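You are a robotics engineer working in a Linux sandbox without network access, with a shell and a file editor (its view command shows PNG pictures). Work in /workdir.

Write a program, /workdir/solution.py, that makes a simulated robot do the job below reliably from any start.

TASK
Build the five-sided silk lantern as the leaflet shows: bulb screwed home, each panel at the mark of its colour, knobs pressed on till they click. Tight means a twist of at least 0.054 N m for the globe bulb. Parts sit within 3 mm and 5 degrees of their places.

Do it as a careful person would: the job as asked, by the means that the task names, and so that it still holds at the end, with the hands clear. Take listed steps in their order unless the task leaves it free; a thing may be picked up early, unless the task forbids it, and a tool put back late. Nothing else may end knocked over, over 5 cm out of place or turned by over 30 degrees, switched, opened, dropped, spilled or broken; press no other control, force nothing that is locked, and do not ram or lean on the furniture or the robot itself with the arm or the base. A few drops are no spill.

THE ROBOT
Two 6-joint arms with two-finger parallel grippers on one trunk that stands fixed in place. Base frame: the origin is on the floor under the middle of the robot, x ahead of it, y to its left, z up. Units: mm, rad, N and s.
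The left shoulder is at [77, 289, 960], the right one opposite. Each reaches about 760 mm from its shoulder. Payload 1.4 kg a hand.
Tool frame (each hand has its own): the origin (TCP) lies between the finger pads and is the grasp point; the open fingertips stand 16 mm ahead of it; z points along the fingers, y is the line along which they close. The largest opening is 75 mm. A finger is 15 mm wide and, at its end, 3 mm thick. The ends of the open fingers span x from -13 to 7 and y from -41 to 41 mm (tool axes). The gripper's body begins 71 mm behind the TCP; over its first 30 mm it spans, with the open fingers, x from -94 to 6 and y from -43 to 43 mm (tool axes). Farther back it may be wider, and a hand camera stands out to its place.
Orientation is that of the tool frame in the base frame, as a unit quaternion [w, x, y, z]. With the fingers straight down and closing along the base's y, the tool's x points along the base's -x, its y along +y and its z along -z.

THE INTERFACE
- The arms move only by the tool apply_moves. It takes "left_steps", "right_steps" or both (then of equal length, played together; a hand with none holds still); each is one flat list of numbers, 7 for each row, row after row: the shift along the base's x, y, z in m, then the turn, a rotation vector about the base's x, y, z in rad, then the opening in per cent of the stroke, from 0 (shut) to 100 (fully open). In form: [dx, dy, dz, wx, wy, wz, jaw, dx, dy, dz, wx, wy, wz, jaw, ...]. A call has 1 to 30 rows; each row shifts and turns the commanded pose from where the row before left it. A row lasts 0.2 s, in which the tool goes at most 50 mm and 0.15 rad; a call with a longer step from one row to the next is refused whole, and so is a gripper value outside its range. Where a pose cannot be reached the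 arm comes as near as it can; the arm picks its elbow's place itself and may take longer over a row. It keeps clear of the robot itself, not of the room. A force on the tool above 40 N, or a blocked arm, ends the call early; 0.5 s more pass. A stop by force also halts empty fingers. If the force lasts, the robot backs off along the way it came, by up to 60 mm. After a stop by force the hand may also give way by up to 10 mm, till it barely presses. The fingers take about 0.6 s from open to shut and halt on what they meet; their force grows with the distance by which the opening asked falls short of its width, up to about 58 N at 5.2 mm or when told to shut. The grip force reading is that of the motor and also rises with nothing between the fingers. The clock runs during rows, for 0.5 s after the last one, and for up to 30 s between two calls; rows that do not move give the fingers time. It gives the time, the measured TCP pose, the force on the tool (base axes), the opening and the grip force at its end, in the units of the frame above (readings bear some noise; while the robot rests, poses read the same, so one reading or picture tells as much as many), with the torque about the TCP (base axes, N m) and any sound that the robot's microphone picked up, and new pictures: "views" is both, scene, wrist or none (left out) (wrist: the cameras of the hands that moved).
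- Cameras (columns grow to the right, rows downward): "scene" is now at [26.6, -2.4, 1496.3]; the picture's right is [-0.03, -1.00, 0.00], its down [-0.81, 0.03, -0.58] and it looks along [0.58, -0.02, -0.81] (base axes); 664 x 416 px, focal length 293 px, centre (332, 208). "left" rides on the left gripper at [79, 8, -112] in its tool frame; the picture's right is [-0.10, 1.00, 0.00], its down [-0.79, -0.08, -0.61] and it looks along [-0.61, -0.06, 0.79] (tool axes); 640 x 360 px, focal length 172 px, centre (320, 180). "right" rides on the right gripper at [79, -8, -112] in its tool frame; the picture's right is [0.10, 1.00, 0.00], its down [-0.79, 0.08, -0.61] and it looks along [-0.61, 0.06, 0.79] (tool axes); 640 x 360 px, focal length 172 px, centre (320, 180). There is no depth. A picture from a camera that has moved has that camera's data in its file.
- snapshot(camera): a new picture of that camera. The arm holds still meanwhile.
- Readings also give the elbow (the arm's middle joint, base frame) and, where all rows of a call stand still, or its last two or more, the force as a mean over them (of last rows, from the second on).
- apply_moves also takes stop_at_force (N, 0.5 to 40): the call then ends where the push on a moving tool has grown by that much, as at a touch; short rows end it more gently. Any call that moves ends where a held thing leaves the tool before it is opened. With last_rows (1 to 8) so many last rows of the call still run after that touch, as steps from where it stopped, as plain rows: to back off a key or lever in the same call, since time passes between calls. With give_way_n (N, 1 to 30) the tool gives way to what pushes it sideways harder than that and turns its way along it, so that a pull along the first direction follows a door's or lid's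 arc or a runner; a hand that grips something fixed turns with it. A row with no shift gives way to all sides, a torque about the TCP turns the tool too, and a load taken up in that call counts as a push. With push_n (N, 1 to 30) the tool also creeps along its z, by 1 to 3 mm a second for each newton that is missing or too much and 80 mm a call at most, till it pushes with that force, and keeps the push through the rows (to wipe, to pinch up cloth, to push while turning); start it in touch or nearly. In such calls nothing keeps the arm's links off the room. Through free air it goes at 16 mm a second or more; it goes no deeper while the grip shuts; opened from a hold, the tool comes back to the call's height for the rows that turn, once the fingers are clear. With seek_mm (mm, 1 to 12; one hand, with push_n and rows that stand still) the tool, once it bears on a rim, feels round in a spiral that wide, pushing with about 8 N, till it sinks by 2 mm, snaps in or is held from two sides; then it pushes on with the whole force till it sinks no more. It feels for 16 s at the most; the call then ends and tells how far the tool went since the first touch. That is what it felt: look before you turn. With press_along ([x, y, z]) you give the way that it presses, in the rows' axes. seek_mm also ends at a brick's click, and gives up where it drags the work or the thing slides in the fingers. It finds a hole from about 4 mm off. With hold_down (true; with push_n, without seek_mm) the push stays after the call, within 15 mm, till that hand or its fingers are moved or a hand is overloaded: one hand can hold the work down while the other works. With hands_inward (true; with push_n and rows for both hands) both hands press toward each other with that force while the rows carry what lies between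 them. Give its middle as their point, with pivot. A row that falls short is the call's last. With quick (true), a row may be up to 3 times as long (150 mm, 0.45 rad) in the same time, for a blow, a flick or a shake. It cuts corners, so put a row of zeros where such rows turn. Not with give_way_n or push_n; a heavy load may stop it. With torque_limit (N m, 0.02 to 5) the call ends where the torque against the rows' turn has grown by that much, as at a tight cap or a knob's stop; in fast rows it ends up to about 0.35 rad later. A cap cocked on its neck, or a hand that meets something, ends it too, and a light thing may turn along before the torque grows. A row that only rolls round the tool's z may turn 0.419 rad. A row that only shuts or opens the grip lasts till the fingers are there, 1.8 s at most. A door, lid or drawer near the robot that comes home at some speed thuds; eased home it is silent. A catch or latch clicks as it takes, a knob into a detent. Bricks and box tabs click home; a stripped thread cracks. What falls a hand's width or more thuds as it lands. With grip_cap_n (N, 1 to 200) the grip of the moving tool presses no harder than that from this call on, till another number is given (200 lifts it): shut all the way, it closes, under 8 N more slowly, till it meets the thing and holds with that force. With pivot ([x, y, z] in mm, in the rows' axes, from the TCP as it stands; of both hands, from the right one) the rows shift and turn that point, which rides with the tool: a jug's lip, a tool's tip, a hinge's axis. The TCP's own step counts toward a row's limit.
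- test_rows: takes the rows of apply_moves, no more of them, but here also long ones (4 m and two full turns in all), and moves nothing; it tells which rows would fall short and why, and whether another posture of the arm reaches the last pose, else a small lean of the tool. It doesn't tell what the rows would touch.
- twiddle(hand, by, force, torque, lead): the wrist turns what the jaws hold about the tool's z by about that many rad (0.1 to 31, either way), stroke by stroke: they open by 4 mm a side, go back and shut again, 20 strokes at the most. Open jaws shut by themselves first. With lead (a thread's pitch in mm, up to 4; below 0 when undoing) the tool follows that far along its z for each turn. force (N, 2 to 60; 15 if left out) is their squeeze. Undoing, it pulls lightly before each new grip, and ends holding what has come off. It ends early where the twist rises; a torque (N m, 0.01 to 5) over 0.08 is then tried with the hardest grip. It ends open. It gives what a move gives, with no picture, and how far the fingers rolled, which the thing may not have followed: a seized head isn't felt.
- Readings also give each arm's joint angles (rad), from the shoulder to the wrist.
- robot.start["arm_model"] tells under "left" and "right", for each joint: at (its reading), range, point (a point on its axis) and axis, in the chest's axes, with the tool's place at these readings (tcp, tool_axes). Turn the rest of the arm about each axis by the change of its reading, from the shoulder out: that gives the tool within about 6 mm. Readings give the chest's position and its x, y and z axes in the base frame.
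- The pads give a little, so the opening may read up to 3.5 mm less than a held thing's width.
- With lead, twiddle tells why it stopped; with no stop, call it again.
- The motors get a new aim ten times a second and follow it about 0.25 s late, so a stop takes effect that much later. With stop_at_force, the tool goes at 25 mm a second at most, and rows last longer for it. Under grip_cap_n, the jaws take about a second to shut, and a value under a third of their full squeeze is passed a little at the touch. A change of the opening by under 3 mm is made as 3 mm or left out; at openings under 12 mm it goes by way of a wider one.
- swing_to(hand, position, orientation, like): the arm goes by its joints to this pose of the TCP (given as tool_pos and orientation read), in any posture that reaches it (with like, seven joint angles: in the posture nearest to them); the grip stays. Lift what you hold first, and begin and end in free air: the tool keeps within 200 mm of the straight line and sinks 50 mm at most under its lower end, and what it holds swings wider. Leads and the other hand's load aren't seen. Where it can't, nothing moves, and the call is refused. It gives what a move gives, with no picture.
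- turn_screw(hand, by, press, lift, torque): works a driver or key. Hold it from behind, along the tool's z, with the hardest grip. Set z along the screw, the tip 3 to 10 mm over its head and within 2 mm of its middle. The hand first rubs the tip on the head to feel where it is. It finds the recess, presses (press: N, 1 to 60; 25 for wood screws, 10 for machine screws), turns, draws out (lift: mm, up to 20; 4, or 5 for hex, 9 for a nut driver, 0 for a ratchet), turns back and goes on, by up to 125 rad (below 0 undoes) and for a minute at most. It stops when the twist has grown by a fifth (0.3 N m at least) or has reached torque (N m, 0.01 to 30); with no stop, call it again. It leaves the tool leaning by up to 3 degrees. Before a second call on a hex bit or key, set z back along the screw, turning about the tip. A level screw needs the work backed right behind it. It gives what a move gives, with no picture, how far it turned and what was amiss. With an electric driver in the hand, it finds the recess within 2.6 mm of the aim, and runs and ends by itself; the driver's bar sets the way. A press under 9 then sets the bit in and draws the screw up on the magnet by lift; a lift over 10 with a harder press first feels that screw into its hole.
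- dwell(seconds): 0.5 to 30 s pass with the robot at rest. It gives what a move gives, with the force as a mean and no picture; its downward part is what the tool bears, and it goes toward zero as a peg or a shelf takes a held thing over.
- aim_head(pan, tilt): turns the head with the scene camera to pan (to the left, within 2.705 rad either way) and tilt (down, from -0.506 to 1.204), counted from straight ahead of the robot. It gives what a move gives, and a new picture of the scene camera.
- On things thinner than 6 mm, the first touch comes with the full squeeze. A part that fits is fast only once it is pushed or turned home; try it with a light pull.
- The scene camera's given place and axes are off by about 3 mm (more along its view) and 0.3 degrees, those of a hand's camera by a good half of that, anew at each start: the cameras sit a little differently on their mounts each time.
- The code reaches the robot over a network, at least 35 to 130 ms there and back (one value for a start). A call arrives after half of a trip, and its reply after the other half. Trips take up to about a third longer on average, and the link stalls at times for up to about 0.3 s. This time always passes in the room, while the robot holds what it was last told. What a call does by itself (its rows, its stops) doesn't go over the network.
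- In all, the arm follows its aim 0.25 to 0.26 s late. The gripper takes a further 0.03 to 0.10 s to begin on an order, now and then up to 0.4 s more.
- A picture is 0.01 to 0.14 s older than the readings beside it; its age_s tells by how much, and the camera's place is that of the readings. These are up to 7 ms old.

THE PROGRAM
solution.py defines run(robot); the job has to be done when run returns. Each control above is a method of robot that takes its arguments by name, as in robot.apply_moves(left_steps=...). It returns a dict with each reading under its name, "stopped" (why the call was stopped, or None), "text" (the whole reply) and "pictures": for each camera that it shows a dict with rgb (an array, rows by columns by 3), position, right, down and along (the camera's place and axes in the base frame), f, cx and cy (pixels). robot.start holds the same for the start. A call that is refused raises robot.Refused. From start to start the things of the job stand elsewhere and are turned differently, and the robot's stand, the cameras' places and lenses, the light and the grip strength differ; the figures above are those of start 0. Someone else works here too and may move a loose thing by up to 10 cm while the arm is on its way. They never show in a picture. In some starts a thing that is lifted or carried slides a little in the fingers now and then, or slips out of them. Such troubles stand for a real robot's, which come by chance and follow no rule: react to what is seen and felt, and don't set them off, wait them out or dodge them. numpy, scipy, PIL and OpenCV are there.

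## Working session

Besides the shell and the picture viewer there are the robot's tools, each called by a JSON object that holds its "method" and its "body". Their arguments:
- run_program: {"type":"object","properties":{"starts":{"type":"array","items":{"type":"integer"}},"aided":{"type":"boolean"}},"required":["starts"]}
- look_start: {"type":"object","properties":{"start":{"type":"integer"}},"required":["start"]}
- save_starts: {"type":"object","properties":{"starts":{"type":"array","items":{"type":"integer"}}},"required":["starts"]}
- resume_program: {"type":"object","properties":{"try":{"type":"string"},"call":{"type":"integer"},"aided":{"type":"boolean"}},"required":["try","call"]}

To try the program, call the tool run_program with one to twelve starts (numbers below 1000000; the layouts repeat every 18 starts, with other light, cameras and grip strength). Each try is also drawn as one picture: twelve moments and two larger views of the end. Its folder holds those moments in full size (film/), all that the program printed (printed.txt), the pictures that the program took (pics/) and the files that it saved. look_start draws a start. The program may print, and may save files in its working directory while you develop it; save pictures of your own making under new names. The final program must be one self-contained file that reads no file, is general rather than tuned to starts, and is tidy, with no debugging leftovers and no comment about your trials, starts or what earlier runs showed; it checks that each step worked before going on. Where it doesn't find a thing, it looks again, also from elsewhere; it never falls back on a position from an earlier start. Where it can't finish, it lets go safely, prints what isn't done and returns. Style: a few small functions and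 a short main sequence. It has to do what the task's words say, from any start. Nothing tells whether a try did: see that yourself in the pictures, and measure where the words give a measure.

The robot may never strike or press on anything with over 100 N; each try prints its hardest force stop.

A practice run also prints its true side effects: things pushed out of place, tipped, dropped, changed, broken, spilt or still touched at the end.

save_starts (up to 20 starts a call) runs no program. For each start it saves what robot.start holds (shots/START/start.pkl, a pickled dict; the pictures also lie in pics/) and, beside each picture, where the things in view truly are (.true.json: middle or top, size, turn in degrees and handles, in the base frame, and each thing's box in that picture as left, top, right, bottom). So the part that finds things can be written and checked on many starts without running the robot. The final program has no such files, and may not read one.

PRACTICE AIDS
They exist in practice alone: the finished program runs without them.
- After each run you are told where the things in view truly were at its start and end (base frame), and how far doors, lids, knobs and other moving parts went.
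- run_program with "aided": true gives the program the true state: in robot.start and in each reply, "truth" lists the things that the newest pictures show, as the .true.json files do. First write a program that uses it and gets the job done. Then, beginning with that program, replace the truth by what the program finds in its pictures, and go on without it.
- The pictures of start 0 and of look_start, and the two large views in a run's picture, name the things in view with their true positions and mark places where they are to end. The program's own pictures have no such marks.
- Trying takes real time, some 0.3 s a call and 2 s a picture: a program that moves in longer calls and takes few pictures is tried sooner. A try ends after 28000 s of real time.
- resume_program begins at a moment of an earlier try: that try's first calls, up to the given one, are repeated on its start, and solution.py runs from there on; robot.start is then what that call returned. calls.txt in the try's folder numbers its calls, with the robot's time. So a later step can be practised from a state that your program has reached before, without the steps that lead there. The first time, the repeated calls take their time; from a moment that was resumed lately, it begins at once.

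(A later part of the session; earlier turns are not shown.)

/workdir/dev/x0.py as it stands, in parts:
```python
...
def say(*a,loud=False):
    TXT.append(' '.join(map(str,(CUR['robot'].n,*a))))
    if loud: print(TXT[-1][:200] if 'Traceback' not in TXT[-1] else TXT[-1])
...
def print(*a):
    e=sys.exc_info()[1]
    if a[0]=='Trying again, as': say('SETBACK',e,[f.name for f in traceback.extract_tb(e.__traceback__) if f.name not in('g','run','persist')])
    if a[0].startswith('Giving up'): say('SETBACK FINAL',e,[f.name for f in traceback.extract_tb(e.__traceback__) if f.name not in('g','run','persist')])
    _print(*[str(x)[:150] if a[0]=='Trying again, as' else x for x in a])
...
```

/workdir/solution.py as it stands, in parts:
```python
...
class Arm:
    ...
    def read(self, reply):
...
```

View /workdir/tmp/a.png

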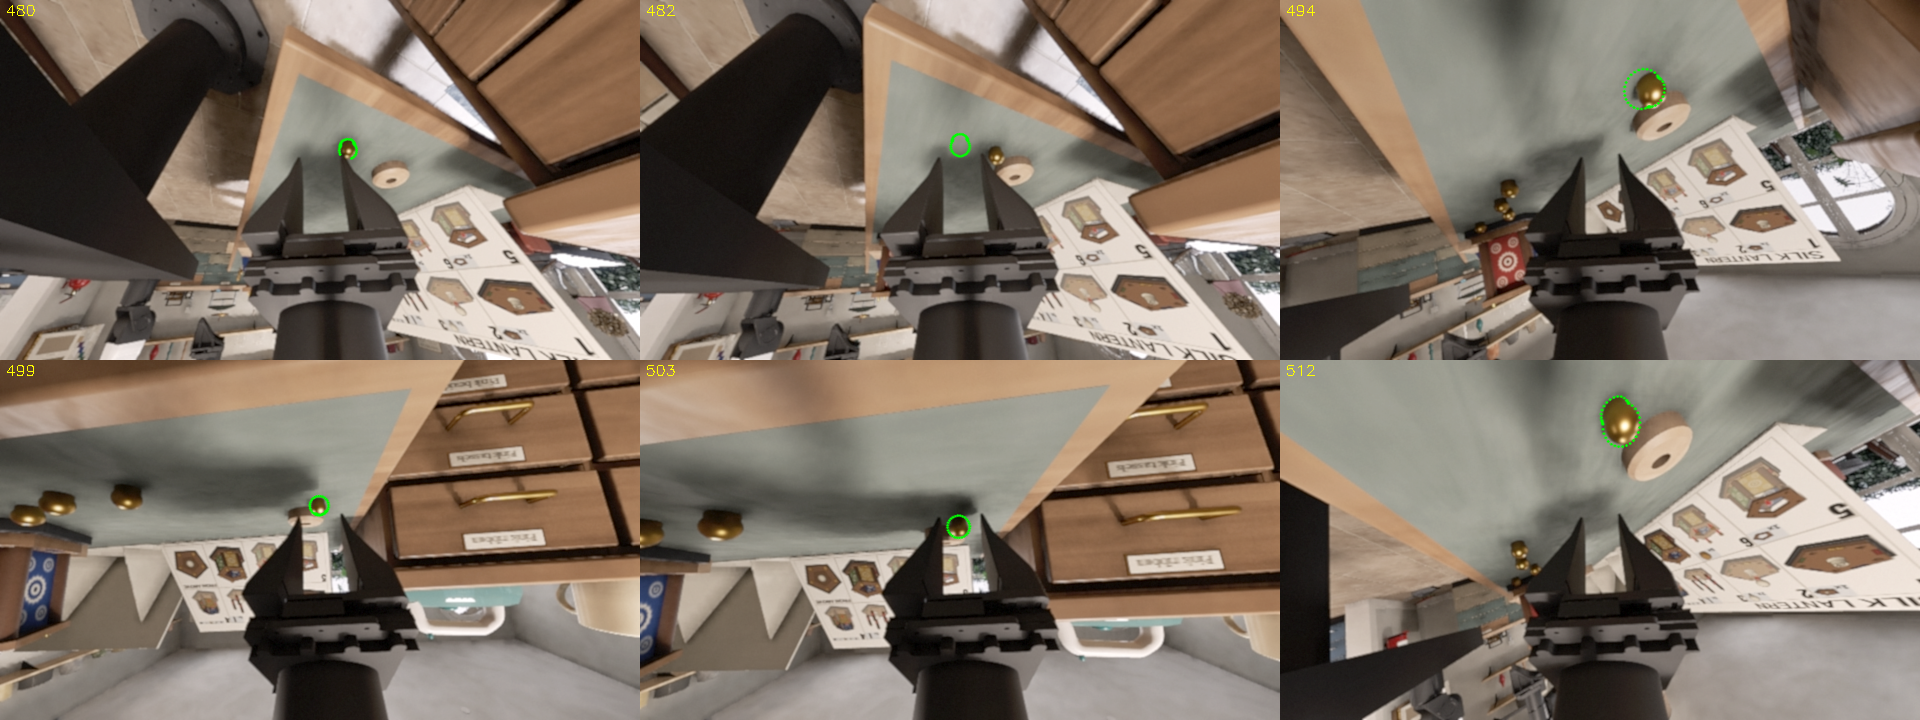

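```bash
cd /workdir/dev; cat > t.py <<'E'
import glob,re,collections
S=collections.defaultdict(list)
for d in sorted(glob.glob('/workdir/runs/05[3489]_start*')):
    k=None
    for line in open(d+'/say.txt'):
        m=re.match(r'(\d+) TAKE (.*) (left|right) cost',line)
        if m: k=0; name=m[2].split()[-1]; continue
        if 'gripped' in line or 'SETBACK' in line: k=None
        m=re.match(r'(\d+) +[lr] see (.*) (\d+)/(\S+) \[(.*)\]',line)
        if m and k is not None and m[2].split()[-1]==name:
            k+=1; S[name,k].append((float(m[4]),int(m[3]),d.split('_start')[-1]+':'+m[1]))
for k in sorted(S): print(k,len(S[k]),sorted(S[k])[:9])
E
python t.py | cut -c1-330
```

```text
('bulb', 1) 77 [(0.27, 6, '88:134'), (0.27, 6, '88:190'), (0.33, 13, '88:112'), (0.35, 20, '88:101'), (0.61, 36, '88:232'), (0.7, 35, '93:194'), (0.72, 36, '93:148'), (0.73, 41, '76:90'), (0.74, 37, '93:159')]
('bulb', 2) 73 [(0.63, 37, '88:235'), (0.66, 33, '93:162'), (0.66, 34, '93:174'), (0.67, 34, '93:150'), (0.67, 34, '93:197'), (0.73, 41, '93:209'), (0.74, 43, '107:63'), (0.75, 38, '58:84'), (0.76, 44, '71:78')]
('knob', 1) 255 [(0.59, 16, '90:810'), (0.6, 24, '93:731'), (0.6, 26, '119:496'), (0.65, 18, '116:714'), (0.65, 28, '90:1057'), (0.67, 24, '89:734'), (0.71, 22, '91:622'), (0.71, 29, '64:734'), (0.76, 32, '106:692')]
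('knob', 2) 255 [(0.0, 0, '119:482'), (0.0, 0, '67:522'), (0.0, 0, '99:488'), (0.19, 7, '120:787'), (0.31, 13, '57:479'), (0.48, 13, '102:671'), (0.58, 25, '119:499'), (0.62, 16, '116:717'), (0.63, 22, '89:737')]
('knob', 3) 249 [(0.0, 0, '102:26'), (0.0, 0, '102:677'), (0.0, 0, '119:487'), (0.0, 0, '120:794'), (0.0, 0, '57:487'), (0.0, 0, '67:531'), (0.0, 0, '99:497'), (0.47, 11, '119:503'), (0.49, 16, '90:1070')]
('panel', 1) 234 [(0.0, 0, '76:440'), (0.05, 2, '76:550'), (0.07, 3, '76:505'), (0.07, 3, '76:540'), (0.08, 3, '76:470'), (0.08, 3, '76:480'), (0.08, 6, '89:523'), (0.1, 4, '76:459'), (0.1, 4, '76:492')]
('panel', 2) 234 [(0.04, 3, '89:526'), (0.08, 3, '76:483'), (0.08, 3, '76:553'), (0.08, 12, '120:604'), (0.1, 4, '76:462'), (0.1, 4, '76:543'), (0.13, 5, '76:443'), (0.13, 5, '76:473'), (0.13, 5, '76:508')]
('panel', 3) 120 [(0.11, 9, '120:608'), (0.14, 12, '106:475'), (0.17, 12, '94:465'), (0.19, 13, '122:457'), (0.19, 19, '108:613'), (0.23, 16, '111:428'), (0.23, 18, '96:404'), (0.24, 20, '112:544'), (0.26, 18, '110:546')]
('post', 1) 262 [(0.07, 6, '84:335'), (0.1, 9, '84:317'), (0.12, 12, '84:299'), (0.15, 15, '84:353'), (0.15, 16, '84:329'), (0.16, 16, '84:293'), (0.16, 16, '84:311'), (0.17, 14, '84:347'), (0.2, 14, '84:323')]
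('post', 2) 250 [(0.59, 67, '103:210'), (0.61, 46, '57:177'), (0.63, 68, '110:339'), (0.65, 55, '57:236'), (0.66, 60, '120:340'), (0.68, 69, '89:292'), (0.68, 71, '115:227'), (0.69, 70, '94:325'), (0.7, 49, '94:244')]
('ring', 1) 47 [(0.04, 11, '122:498'), (0.26, 83, '71:549'), (0.7, 246, '103:436'), (0.73, 279, '90:625'), (0.81, 282, '67:444'), (0.84, 249, '91:477'), (0.85, 268, '108:645'), (0.86, 251, '63:498'), (0.87, 255, '60:420')]
('ring', 2) 45 [(0.74, 276, '90:627'), (0.85, 243, '102:488'), (0.86, 234, '103:438'), (0.86, 248, '125:529'), (0.87, 253, '109:523'), (0.87, 254, '111:457'), (0.87, 256, '89:556'), (0.88, 256, '107:536'), (0.89, 254, '63:501')]
```

```bash
cd /workdir; ls; wc -l src/*.py; cat dev/mk.sh; grep -n "must_see\|trace" src/*.py
```

```text
dev
pics
runs
shots
solution.py
src
start0
tmp
  181 src/p1_geom.py
  310 src/p2_vision.py
  147 src/p3_parts.py
  199 src/p4_arm.py
  219 src/p5_room.py
  120 src/p6_survey.py
  155 src/p7_plan.py
  367 src/p8_skills.py
  261 src/p9_job.py
 1959 total
#!/bin/bash
# mk.sh eN [run tag]
cd /workdir; cat src/p*.py dev/x0.py dev/$1.py > solution.py
if [ -n "$2" ]; then python - "$2" "$3" >> solution.py <<'PY'
import sys,pickle,glob
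n,_,st=sys.argv[1].partition(':')
for r in pickle.load(open(glob.glob(f'/workdir/runs/{int(n):03d}_start{st or "*"}/log.pkl')[0],'rb')):
    if sys.argv[2] in r.get('ck',{}): s=r['ck'][sys.argv[2]]
print('STATE=',repr(s)); print('resume at call',s[0],file=sys.stderr)
PY
fi
python -c "import ast;ast.parse(open('solution.py').read())"
src/p8_skills.py:7:def sight(room, arm, thing, play=None, trace=1.0):
src/p8_skills.py:10:    if not fit.good and fit.share < trace:
src/p8_skills.py:126:def approach(room, arm, part, grasp, distance, must_see):
src/p8_skills.py:129:    sight(room, arm, part, trace=1.0 if must_see else 0.0)
src/p8_skills.py:155:        approach(room, arm, part, grasp, distance, must_see=part.kind is not SILKS)
src/p8_skills.py:156:    approach(room, arm, part, grasp, 0.0, must_see=part.kind is not SILKS and part.kind is not KNOBS)
src/p8_skills.py:159:        approach(room, arm, part, grasp, 0.0, must_see=False)
src/p8_skills.py:192:        sight(room, arm, host, trace=0.25)
```

```bash
cd /workdir; cat src/p8_skills.py
```

```text
# ---------------------------------------------------------------- handling the parts

# How often a part is set down on its seat in search of the way in, and the spots round the aim where that may be.
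PECKS, SPOTS = 10, box_corners(np.arange(-5, 5.1, 0.5), np.arange(-5, 5.1, 0.5), [0])


def sight(room, arm, thing, play=None, trace=1.0):
    """Find a thing at its place, or at least this share of its edges."""
    fit = room.see(arm, thing, play)
    if not fit.good and fit.share < trace:
        raise Setback("the %s is not where it was" % thing.name, thing)


def view(room, arm, point, distance, yaws=range(0, 360, 15)):
    """Take a hand to where its camera looks down on a point."""
    tools = hand_poses(point, yaws, range(0, 41, 10)) @ shift(z=-distance)
    room.go(arm, tools[room.cost(arm, tools, arm.opening, 20.0).argmin()])


def search(room, thing):
    """Look for a thing with the head and, until it shows beyond doubt, with the hands from several places."""
    finds = [spot(room, thing, head_picture(room))]
    for x, y in ((230, 180), (230, 0), (380, 250), (230, -180), (380, -100), (330, -380)):
        if believe(room, thing, finds[-1], WARY):
            return
        arm = room.left if y >= 0 else room.right
        with contextlib.suppress(Setback):
            view(room, arm, (x, y, TABLE), 170)
        finds.append(spot(room, thing, arm.look()))
    if not believe(room, thing, max(finds, key=lambda find: find.clarity)):
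        room.blanks.clear()
        raise Setback("the %s is nowhere to be seen" % thing.name)


def peer(room, point, offset, axis=UP):
    """Bring a hand's camera, if one can get there, to look down an axis on a point at this offset from the tool."""
    tools = hand_poses(point, range(0, 360, 15), range(0, 41, 10))[:, None] @ turn(2, np.radians(range(-100, 101, 25)))
    tools = tools.reshape(-1, 4, 4) @ inv(shift(*offset))
    costs = np.array([room.cost(arm, tools, 30, 12.0) - 5 * unit(place(tools, arm.mount[:3, 3]) - point) @ axis
                      for arm in room.arms]) + np.where(tools[:, 2, 3] < TABLE + 42, np.inf, 0)
    which, k = np.unravel_index(costs.argmin(), costs.shape)
    if costs[which, k] < np.inf:
        room.go(room.arms[which], tools[k], 30)
        return room.arms[which]


def size_up_bulb(room, bulb):
    """From afar a bulb is little more than a ball: look straight down on it to see how it lies."""
    globe = place(bulb.pose, GLOBE_HEIGHT * UP)
    arm = peer(room, globe, (40, 0, 70))
    if arm:
        holder = room.holder
        believe(room, holder, best_fit(arm.look(), HOLDER, [holder.pose], room.solids(holder), play=FAR_OFF))
        believe(room, bulb, spot(room, bulb, arm.look()))
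        sight(room, arm, bulb, bulb.play)
        if np.linalg.norm(place(bulb.pose, GLOBE_HEIGHT * UP) - globe) > 25:
            raise Setback("the bulb lies elsewhere than it seemed")


def size_up_knob(room, knob):
    """Look straight down on a knob to see whether it stands or lies, and which way."""
    ball = np.r_[place(knob.pose, KNOB_HEIGHT * UP)[:2], TABLE + KNOB_HEIGHT]
    arm = peer(room, ball, (75, 0, -15))
    if arm:
        poses = set_down(shift(*ball)) @ np.r_[spins(1), spins(12) @ LYING_KNOB]
        found = best_fit(arm.look(), KNOB, poses, room.solids(knob), play=(6, 6, 3, 0.05, 0.05, 10)).pose
        knob.pose = shift(*ball - place(found, KNOB_HEIGHT * UP)) @ found
        sight(room, arm, knob, knob.play)


def size_up_post(room, post):
    """See from the side how a post leans in its bore, and then from above how it is turned."""
    arm = room.right
    view(room, arm, place(bore(room, post), POST_HEIGHT * UP), 80)
    sight(room, arm, post.on)
    poses = upright(bore(room, post)[:3, 3], heading(post.pose[:3, 0])) @ LEANING_POSTS
    believe(room, post, best_fit(arm.look(), POST, poses, room.solids(post, grow=3), play=(2, 2, 2, 6, 6, 1)))
    post.play = post.unfound[1]
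    arm = peer(room, place(post.pose, POST_HEIGHT * UP), (45, 0, 55), post.pose[:3, 2])
    if arm:
        sight(room, arm, post.on)
        doubt = spread((3, 3, 0.5, 0.05, 0.05, 6), post.pose)
        fits = [Fit(arm.look(), (), POST_TOP, post.pose @ spin, doubt, reaches=WIDE_REACHES) for spin in spins(24)]
        fit = max(fits, key=lambda fit: fit.count - 2 * np.linalg.norm(twist_to(post.pose, fit.pose)[3:]))
        if not fit.good:
            raise Setback("the post's top is not where it should be")
        post.pose = post.pose @ turn(2, heading((inv(post.pose) @ fit.pose)[:3, 0]))


def size_up(room, part):
    """Have a close look at a part that may have rolled or fallen."""
    if part.kind is POSTS and part.on is part.rack:
        size_up_post(room, part)
    elif part.kind is BULBS and not part.on:
        size_up_bulb(room, part)
    elif part.kind is KNOBS and not part.on:
        size_up_knob(room, part)


def look_on(room, arm):
    """A hand sees a tall part only end on: bring the other one to a new place, from where it sees the part's side."""
    other, frame = arm.other, upright(arm.held.pose[:3, 3], heading(arm.pose[:3, 1]) - math.pi / 2)
    bearings = np.radians([*range(-45, 46, 15), *range(135, 226, 15)])
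    angles, downs, distances = box_corners(bearings, (0.2, 0.6), (190, 240)).T
    eyes = place(frame, np.c_[np.sin(angles), np.cos(angles), downs] * (distances / np.hypot(1, downs))[:, None])
    tools = hand_poses((0, 0, 0), range(0, 360, 15), range(0, 51, 10))
    tools = np.array([shift(*eye) for eye in eyes])[:, None] @ tools @ shift(*-other.mount[:3, 3])
    points = place(inv(tools), place(frame, box_corners((-45, 0, 45), [0], (-110, -40, 30, 110))))
    ahead = place(inv(other.mount), points)
    blocked = hidden(points.reshape(-1, 3), other.mount[:3, 3], gripper_shape(other.opening).solids(np.eye(4), 3))
    seen = np.all(np.abs(ahead[..., :2]) < ahead[..., 2:] * [1.6, 0.95], -1) & ~blocked.reshape(points.shape[:-1])
    stale = np.linalg.norm(eyes - place(other.pose, other.mount[:3, 3]), axis=1) < 80
    costs = 8 * (1 - seen.mean(-1)) + (2 * np.sin(angles) ** 2 + distances / 100 + 2 * stale)[:, None]
    fair = seen.mean(-1) > 0.7
    costs = costs[fair] + room.cost(other, tools[fair], other.opening, 30.0, also=[bulk(arm)])
    for k in costs.argsort()[:min(3, np.isfinite(costs).sum())]:
        if room.route(other, other.posture(tools[fair][k]), 16.0) is not None:
            return room.travel(other, tools[fair][k])


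def over_table(tool, opening):
    """How high the lower fingertip is above the table."""
    return place(tool, box_corners((-7, 6), (-opening / 2 - 3, opening / 2 + 3), [16]))[:, 2].min() - TABLE


def approach(room, arm, part, grasp, distance, must_see):
    if part.on:
        sight(room, arm, part.on)
    sight(room, arm, part, trace=1.0 if must_see else 0.0)
    goal = part.pose @ grasp @ shift(z=-distance)
    goal = raised(goal, max(2 - over_table(goal, arm.opening), 0))
    if room.clearance(arm, arm.posture(goal), arm.opening, but=room.things) < -6:
        raise Setback("the furniture is in the way to the %s" % part.name)
    arm.glide(goal, 12 if distance else 6)
    if arm.force[2] > 7:
        arm.dip(-2)
    arm.settle(goal, 1.5 if distance else 1.0)


def feel_table(arm):
    """Touch the table with the fingertips, which tells the hand's height better than the sight of a small thing."""
    for _ in range(3):
        before = arm.pose[2, 3]
        arm.dip(7)
        if arm.pose[2, 3] > before - 5:
            arm.correct(-np.eye(9)[8] * over_table(arm.pose, arm.opening))
            return arm.dip(-5)


def close_in(room, arm, part, grasp):
    """Bring the open hand to a grasp, given in the part's frame, looking at the part on the way."""
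    room.go(arm, part.pose @ grasp @ shift(z=-STAND_OFF), part.kind.opening)
    arm.way_out = arm.pose
    for distance in (STAND_OFF, CLOSE) if part.kind is SILKS else (CLOSE,):
        approach(room, arm, part, grasp, distance, must_see=part.kind is not SILKS)
    approach(room, arm, part, grasp, 0.0, must_see=part.kind is not SILKS and part.kind is not KNOBS)
    if part.kind is KNOBS and not part.on:
        feel_table(arm)
        approach(room, arm, part, grasp, 0.0, must_see=False)


def take(room, part, move):
    """Grip a part as the move has it, unless the hand holds it already."""
    arm, kind = move.arm, part.kind
    arm.planned_hold = inv(move.grasp)
    if arm.held:
        return
    part.pose = move.start
    close_in(room, arm, part, move.grasp)
    error = twist_to(np.eye(4), inv(part.pose @ move.grasp) @ arm.pose)
    arm.grip(0, grip_cap_n=kind.squeeze)
    part.origin, arm.clicked = part.whereabouts, False
    arm.held, arm.hold = part, inv(move.grasp @ nudged(np.eye(4), error * [1, 0, 1, 0, 1, 0]))
    if not arm.grips:
        arm.held, part.tumbled = None, True
        raise Setback("the fingers missed the %s" % part.name, part if part.rack else None)
    arm.way_out = raised(arm.pose, lift_from(part.pose, kind))


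def let_go(arm, kind):
    arm.held, arm.way_out = None, arm.pose @ shift(z=-STAND_OFF)
    arm.grip(kind.opening)
    arm.withdraw()


def take_aim(room, arm, host=None, most_turn=8):
    """See afresh how the part sits in the fingers, and where its host is, with the other hand too if it looks on."""
    kind, arm.hold_doubt = arm.held.kind, spread(ANY_SLIP, arm.pose, arm.held.pose)
    if not arm.grips:
        raise Setback("the %s has slipped out" % arm.held.name)
    if host:
        sight(room, arm, host, trace=0.25)
    if kind.slip and not room.see_held(arm, arm, kind.slip):
        room.see_held(arm, arm, 2.5 * np.array(kind.slip))
    if host and arm.other.name not in room.parked and room.see(arm.other, host).good:
        room.see_held(arm, arm.other, kind.side_slip)
    if not near(arm.hold, arm.planned_hold, np.inf, most_turn):
        raise Setback("the %s has turned in the fingers" % arm.held.name)


def height(arm, seat):
    return arm.held.pose[2, 3] - seat[2, 3]


def feel_tip(arm, seat):
    """The held part's tip rests on its seat's rim: correct the part's pose in the way that the picture left open."""
    part = arm.held.pose
    rates = np.r_[UP, np.cross(part[:3, 2] * arm.held.kind.tip, UP)]
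    leaning = arm.hold_doubt @ rates
    gap = np.clip(arm.held.kind.entry - height(arm, seat), -3, 3)
    arm.held.pose = nudged(part, 0.8 * gap * leaning / (rates @ leaning))
    arm.hold = inv(arm.pose) @ arm.held.pose


def peck(arm, seat, belief):
    """Set the held part's tip down where its way in most likely is; a spot that bears it grows less likely."""
    kind, likeliest = arm.held.kind, SPOTS[belief.argmax()]
    if height(arm, seat) < kind.entry + 1.5:
        arm.dip(height(arm, seat) - kind.entry - 4)
    goal = seat @ shift(*likeliest + kind.entry * UP) @ inv(arm.hold)
    arm.settle(goal, 0.6, place(arm.hold, kind.tip * UP), tries=7, by_dip=True)
    arm.dip(height(arm, seat) - kind.entry + 2)
    landing = place(inv(seat) @ arm.held.pose, kind.tip * UP)
    arm.dip(6)
    if height(arm, seat) < kind.entry - 4.5:
        return True
    feel_tip(arm, seat)
    trail = np.linspace(landing, place(inv(seat) @ arm.held.pose, kind.tip * UP), 8)
    belief *= 1 - 0.85 * np.exp(-((SPOTS - trail[:, None])[..., :2] ** 2).sum(2).min(0) / 1.5)
    arm.dip(height(arm, seat) - kind.entry - 3)
    return False


def sink(arm, seat):
    """Lower the held part all the way into its seat, stirring where it catches."""
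    catches = 0
    while catches < 3:
        before = height(arm, seat)
        arm.glide(raised(seat, max(before - 30, -2)) @ inv(arm.hold), 6 if before > 28 else 3)
        if np.linalg.norm(twist_to(seat, arm.held.pose)[:2]) > 5:
            break
        if height(arm, seat) < 2 or before - 2 < height(arm, seat) < max(5, arm.held.kind.entry / 10):
            return True
        if height(arm, seat) > before - 2:
            arm.stir(raised(seat, before) @ inv(arm.hold), np.zeros(3), 3, rad(2), 4)
            catches += 1
    return arm.clicked


def enter(room, arm, host, at, hover):
    """Peck at the seat until the held part goes in; after every few pecks in vain, rise and take a better aim."""
    kind, across = arm.held.kind, (inv(host.pose @ at) @ arm.pose)[:3, 1]
    belief = np.exp(-((SPOTS ** 2).sum(1) + (SPOTS @ across) ** 2) / 7)
    for attempt in range(PECKS):
        arm.way_out = raised(host.pose @ at, kind.entry + 6) @ inv(arm.hold)
        arm.glide(arm.way_out, 6)
        blocked = arm.force[2] > 3.0
        if not blocked:
            take_aim(room, arm, host)
            if peck(arm, host.pose @ at, belief):
                arm.held.origin = host.pose @ at, SEATED, host
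                if sink(arm, host.pose @ at):
                    return
        if blocked or attempt % 3 == 1:
            arm.withdraw()
            arm.glide(hover(), 8)
            if kind.side_slip:
                look_on(room, arm)
                belief = belief ** 0.3
            take_aim(room, arm, host)
            arm.settle(hover(), 1.5)
    raise Setback("the %s does not go in" % arm.held.name)


def put(room, arm, host, at, entry):
    """Carry the held part to a pose in the host's frame, or in the room's if there is no host, and set it in."""
    def tool(up, aside=0.0):
        return raised((host.pose if host else np.eye(4)) @ at, entry + up) @ shift(y=aside) @ inv(arm.hold)

    arm.withdraw()
    arm.held.on = None
    take_aim(room, arm)
    hovers = [(HOVER, 0), *itertools.product((HOVER, 19, 10), (-22, 22))]
    best = np.argmin(room.cost(arm, np.array([tool(*hover) for hover in hovers]), arm.opening) + [0, 1, 1, 2, 2, 3, 3])
    room.go(arm, tool(*hovers[best]))
    if host and arm.held.kind is BULBS:
        look_on(room, arm)
    take_aim(room, arm, host)
    arm.settle(tool(*hovers[best]), 1.5)
    if host:
        enter(room, arm, host, at, lambda: tool(*hovers[best]))
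    else:
        sink(arm, at)


def swivel(arm, end):
    """Turn the held part where it stands."""
    arm.glide(raised(end, 1.5) @ inv(arm.hold), 20)
    arm.settle(raised(end, 1.5) @ inv(arm.hold), 1.0)


def leave(room, part, move):
    """Take a part to a stop on its way, and let go of it there."""
    host = room.base if part.kind is SILKS else part.rack
    at = inv(host.pose) @ move.end if host else move.end
    take(room, part, move)
    if can_swivel(part):
        swivel(move.arm, move.end)
    elif host:
        put(room, move.arm, host, at, part.kind.entry)
        nestle(move.arm)
        part.whereabouts, part.tumbled = (host.pose @ at, SEATED, host), True
    else:
        put(room, move.arm, None, at, 0.0)
        part.play, part.tumbled = part.unfound[1], part.tumbled or room.setbacks > 0
    let_go(move.arm, part.kind)


def bring(room, part, host, seats):
    """Take a part to the handiest of these seats on the host, by way of stops if need be, and keep hold of it."""
    if part.root in missing(room):
        search(room, part.root)
    for _ in range(5):
        if part.tumbled and not in_hand(room, part):
            size_up(room, part)
        move, direct = next_move(room, part, host.pose @ seats)
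        if direct:
            at = inv(host.pose) @ move.end
            take(room, part, move)
            put(room, move.arm, host, at, part.kind.entry)
            return move.arm, at
        leave(room, part, move)
    raise Setback("the %s cannot be taken to its place" % part.name)


def nestle(arm):
    arm.bear(3.0)
    arm.bear(0.0)


def press(arm):
    """Press the held knob down harder and harder, until it clicks or the arm can do no more."""
    with contextlib.suppress(Setback):
        for push in range(8, 27, 3):
            if not arm.clicked:
                arm.bear(push)
    arm.anchor()
    arm.bear(0.0)


def build_in(room, part, host, seats, finish=nestle):
    """Set a part into one of the seats, let go of it, and see that it stays there."""
    arm, at = bring(room, part, host, np.array(seats))
    finish(arm)
    if height(arm, host.pose @ at) < -7 and not arm.clicked:
        raise Setback("nothing bears the %s" % part.name, host)
    let_go(arm, part.kind)
    part.whereabouts = host.pose @ at, SEATED, host
    if not arm.clicked:
        sight(room, arm, room.base)
        seen = room.see(arm, part).good or part.kind is SILKS
        if part.kind is KNOBS or not (seen and near(host.pose @ at, part.pose, 3, 5)):
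            part.play = ASKEW
            raise Setback("the %s is not home" % part.name)
    part.pose, part.seated = host.pose @ at, True
```

```bash
cd /workdir; cat src/p9_job.py
```

```text
# ---------------------------------------------------------------- the steps of the leaflet

# The wrist's reading (N m) of a tight bulb: twice what is asked, as friction shows in it too.
TIGHT = 0.11


def get_bearings(room):
    """Let each hand look at the base, which shows how far off its readings are, and read the colours of the marks."""
    votes, patch = 0, box_corners(range(-12, 13, 4), (-14, -12, -10), [0])
    for arm in room.arms:
        view(room, arm, place(room.base.pose, DECK * UP), 130)
        arm.calibrate()
        sight(room, arm, room.base)
        votes += np.array([colour_votes(room, arm, room.base, place(side(k), patch)) for k in range(5)])
    room.marks = matched(votes)


def read_colours(room):
    """Look into the rack at a slant, to tell the panels apart."""
    rack, arm = room.panels[0].on, room.right
    yaw = round(math.degrees(heading(rack.pose[:3, 0])))
    view(room, arm, place(rack.pose, (0, 0, 110)), 70, yaw + np.array([-50, -40, -30, 30, 40, 50]))
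    sight(room, arm, rack)
    patch = box_corners(range(-30, 31, 6), [0], range(30, 105, 6))
    votes = [colour_votes(room, arm, panel, patch) for panel in room.panels]
    for panel, colour in zip(room.panels, matched(votes)):
        panel.name, panel.shape = colour + " panel", PANELS[colour]


def arrived(base, goal):
    return np.abs(twist_to(base.pose, goal) / [6, 6, 99, 1, 1, rad(2.5)]).max() < 1


def drag_base(room, goal):
    """Slide the base by its socket, leading it as it lags behind, until it is there or the fingers have ridden up."""
    base, lead = room.base, goal
    cost, arm, grasp, _, _ = best_move(room, base, base.pose, goal)
    if cost == np.inf:
        return
    close_in(room, arm, base, grasp)
    arm.grip(0, grip_cap_n=BASES.squeeze)
    for _ in range(4):
        hold, arm.way_out = inv(arm.pose) @ base.pose, lead @ grasp @ shift(z=-STAND_OFF)
        arm.glide(lead @ grasp, 8, push=-5.0)
        base.pose, risen = set_down(arm.pose @ hold), arm.pose[2, 3] - (lead @ grasp)[2, 3]
        room.see(arm, base, DRAGGED)
        if arrived(base, goal) or risen > 8.5:
            break
        lead = nudged(lead, twist_to(base.pose, goal).clip(*np.outer((-1, 1), [13, 13, 0, 0, 0, 0.35])))
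    arm.bear(0.0)
    let_go(arm, BASES)
    sight(room, arm, base, DRAGGED)
    base.pose = set_down(base.pose)
    sight(room, arm, base, LOOSE)


def make_room(room, pose):
    """Move aside the knobs that could hardly be picked up once the lantern stands in this pose."""
    then = imagine(room, [], [Thing("lantern", LANTERN, pose)])
    for knob in [knob for knob in room.knobs if in_hand(room, knob)] + crowded(room, pose):
        ways = [(best_move(room, knob, knob.pose, stop), best_move(then, knob, stop, stop))
                for stop in stops(then, knob)]
        move, later = min(ways, key=lambda way: way[0].cost + way[1].cost)
        if move.cost + later.cost < np.inf:
            leave(room, knob, move)


def place_base(room):
    """Bring the base to where both arms can work on it, unless it still stands there."""
    if room.placed is not None and near(room.base.pose, room.placed, 20, 5):
        return
    goal = work_place(room)
    make_room(room, goal)
    for _ in range(4):
        if not arrived(room.base, goal):
            drag_base(room, goal)
    make_room(room, room.base.pose)
    room.placed = room.base.pose


def straighten_bulb(room, arm):
    """The thread catches only an upright bulb: with its cap in the socket, swing its globe over the socket."""
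    for allowed in (1.5, 1.5, 2.0, 3.0):
        nestle(arm)
        take_aim(room, arm, room.base, most_turn=25)
        seat = room.base.pose @ shift(z=BULB_CAUGHT)
        lean = np.cross(place(room.bulb.pose, GLOBE_HEIGHT * UP) - seat[:3, 3], UP)
        if np.linalg.norm(lean) > 8 or room.bulb.pose[2, 2] < math.cos(rad(15)):
            break
        if np.linalg.norm(lean) < allowed:
            return
        goal = nudged(seat, np.r_[0, 0, 0, lean / GLOBE_HEIGHT]) @ inv(seat) @ arm.pose
        arm.glide(goal, 3)
        arm.settle(goal, 0.6)
    raise Setback("the bulb would topple")


def set_bulb(room):
    place_base(room)
    build_in(room, room.bulb, room.base, [shift(z=BULB_CAUGHT)], lambda arm: straighten_bulb(room, arm))


def on_globe(room, arm, lean, angles):
    """Tool poses that hold the globe of the bulb in its socket, turned by these angles from the arm's direction."""
    globe = place(room.base.pose, (BULB_CAUGHT - 2 + GLOBE_HEIGHT) * UP)
    return hand_poses(globe, math.degrees(heading(globe - shoulder(arm.side))) + np.array(angles), [lean])


def screwing_plan(room):
    """The arm, the least lean and the widest sweep with which the bulb can be turned."""
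    for lean, sweep, arm in itertools.product((0, 10, 20, 30), (80, 48), (room.right, room.left)):
        tools = on_globe(room, arm, lean, (0, 0, -sweep, sweep))
        tools[0] = tools[0] @ shift(z=-STAND_OFF)
        if leeway(arm.posture(tools)).min() > 0.08:
            return arm, lean, sweep
    raise Setback("the bulb is out of reach")


def screw_bulb(room):
    """Turn the bulb stroke by stroke, with a grip so light that it slips before the thread could strip."""
    (arm, lean, sweep), twists = screwing_plan(room), []
    room.go(arm, on_globe(room, arm, lean, [0])[0] @ shift(z=-STAND_OFF), BULBS.opening)
    sight(room, arm, room.base)
    sight(room, arm, room.bulb)
    arm.way_out = arm.pose
    arm.glide(on_globe(room, arm, lean, [0])[0], 8)
    while len(twists) < 90:
        back = on_globe(room, arm, lean, range(-sweep if twists else 0, sweep + 1, 16))
        arm.follow(arm.posture(back))
        arm.settle(back[-1], 1.0)
        arm.grip(0, grip_cap_n=8 if len(twists) < 60 else 12)
        for angle in range(sweep, -sweep, -16):
            arm.follow(arm.posture(on_globe(room, arm, lean, (angle - 5, angle - 11, angle - 16))), rest=2)
            twists.append(arm.twist)
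            if sum(twists[-3:]) > 3 * TIGHT:
                let_go(arm, BULBS)
                room.bulb.pose = room.base.pose @ shift(z=BULB_HOME)
                return sight(room, arm, room.bulb)
        arm.grip(BULBS.opening)
    raise Setback("the bulb does not get tight")


def set_post(room):
    """Set the next post of the rack into the farthest empty hole."""
    holes = vacant(room, room.base, [corner(k) for k in range(5)])
    farthest = max(holes, key=lambda at: np.linalg.norm((room.base.pose @ at)[:3, 3] - shoulder(-1)))
    build_in(room, next(post for post in room.posts if not post.seated), room.base, [farthest])


def set_panel(room):
    """Set the panel that is under way, else the most awkward one, while there are still free sides to leave it in."""
    def urgency(panel):
        cost = best_move(room, panel, panel.pose, room.base.pose @ mark(room, panel)).cost
        return in_hand(room, panel) or panel.on is room.base, max(cost, DETOUR)

    panel = max((panel for panel in room.panels if not panel.seated), key=urgency)
    build_in(room, panel, room.base, [mark(room, panel)])


def set_ring(room):
    """Set the ring over the pins; from then on they stand where it holds them."""
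    build_in(room, room.ring, room.base, [shift(z=DECK + POST_HEIGHT)])
    for post in room.posts:
        post.on = room.ring


def set_knob(room):
    """Press a knob on the pin that suits it best: first those with room round them, and those far to the left."""
    def urgency(knob):
        under_way, found = in_hand(room, knob) or knob.on is not None, knob not in missing(room)
        gap = table_gaps(room, knob.pose[None, :3, 3], [knob])[0]
        return under_way, found, min(gap, 22), np.linalg.norm(knob.pose[:3, 3] - shoulder(-1))

    loose = [knob for knob in room.knobs if not knob.seated]
    if loose:
        pins = vacant(room, room.ring, [shift(*point) for point in polygon(5, HOLE_RADIUS, RING_HEIGHT)])
        build_in(room, max(loose, key=urgency), room.ring, pins, press)


# ---------------------------------------------------------------- setbacks, and the main sequence

TRIES = 12


def back_off(room):
    """Take the hands out of their work. What has slipped out has most likely fallen back; what has clicked stays."""
    for arm in room.arms:
        arm.anchor()
        part = arm.held
        if part and (arm.clicked or not arm.grips):
            part.whereabouts, part.seated, part.tumbled = part.origin, arm.clicked, True
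            let_go(arm, part.kind)
        elif arm.way_out is not None:
            arm.grip(arm.jaw if part else max(arm.jaw, arm.opening + 12))
            arm.withdraw()


def find_again(room, thing):
    """A part that was not at its place may lie anywhere on the table; else what it stands on may have been moved."""
    if thing.kind and not (thing.rack or thing.seated or thing is room.base):
        if thing.kind is KNOBS:
            room.blanks.append(thing.pose)
        thing.whereabouts, thing.tumbled = thing.unfound, True
    before, root = room.base.pose, thing.root
    believe(room, root, spot(room, root, head_picture(room)), WARY if root in missing(room) else 1.0)
    if room.base.pose is not before:
        arm = room.left if room.right.held else room.right
        view(room, arm, place(room.base.pose, 100 * UP), 150)
        sight(room, arm, room.base, LOOSE)


def persist(room, step):
    """Do a step; after a setback, back off, find anew what was astray and try again."""
    astray = None
    for setbacks in range(TRIES):
        room.setbacks = setbacks
        try:
            if setbacks:
                back_off(room)
            if astray:
                find_again(room, astray)
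            return step(room)
        except (Setback, ValueError) as trouble:
            if setbacks == TRIES - 1:
                raise Setback(str(trouble))
            print("Trying again, as", trouble)
            astray = getattr(trouble, "astray", None)


def stand_down(room):
    """Set down what the hands still hold, and take them clear."""
    back_off(room)
    for arm in room.arms:
        if arm.held:
            part, arm.planned_hold = arm.held, arm.hold
            put(room, arm, None, part.origin[0], part.kind.lift)
            let_go(arm, part.kind)
        room.park(arm)


JOB = {"finding the parts": [survey, get_bearings, read_colours],
       "placing the base": [place_base],
       "screwing in the bulb": [set_bulb, screw_bulb],
       "setting the posts": [set_post] * 5,
       "setting the panels": [set_panel] * 5,
       "setting the ring": [set_ring],
       "pressing on the knobs": [set_knob] * 5}


def run(robot):
    room, to_do = Room(robot), list(JOB)
    try:
        for task, steps in JOB.items():
            for step in steps:
                persist(room, step)
            to_do.remove(task)
        print("The lantern is built.")
    except Setback as setback:
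        print("Giving up, as %s. Not done: %s." % (setback, ", ".join(to_do)))
    with contextlib.suppress(Setback):
        persist(room, stand_down)
```

```bash
cd /workdir; diff -r src tmp/src_059 && echo same; cat src/p*.py > solution.py; python -c "import ast;ast.parse(open('solution.py').read())"; grep -n "truth\|open(\|pickle\|json\|import " solution.py; wc solution.py; head -30 solution.py; cp solution.py tmp/solution_060.py
```

```text
same
7:import contextlib
8:import copy
9:import itertools
10:import math
11:from collections import namedtuple
13:import cv2
14:import numpy as np
15:from scipy.linalg import block_diag
16:from scipy.sparse.csgraph import dijkstra
17:from scipy.spatial import ConvexHull
18:from scipy.spatial.transform import Rotation
 1959 12064 95329 solution.py
"""Build the five-sided silk lantern: base, bulb, posts, panels, crown ring and knobs, in the leaflet's order.

Each part is found by fitting the edges of its model to a picture. The arms are soft and their readings are off, so a
hand looks at what it takes and at where it sets it, and feels its way in. A step that fails raises a Setback; the
hands then back off, look again and repeat the step. Lengths are in mm and poses are 4x4 matrices in the base frame.
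"""
import contextlib
import copy
import itertools
import math
from collections import namedtuple

import cv2
import numpy as np
from scipy.linalg import block_diag
from scipy.sparse.csgraph import dijkstra
from scipy.spatial import ConvexHull
from scipy.spatial.transform import Rotation

# ---------------------------------------------------------------- geometry (mm, rad, 4x4 poses)

rad = math.radians
FIFTH = 2 * math.pi / 5
UP = np.array([0.0, 0.0, 1.0])


def shift(x=0.0, y=0.0, z=0.0):
    pose = np.eye(4)
    pose[:3, 3] = x, y, z
    return pose
```

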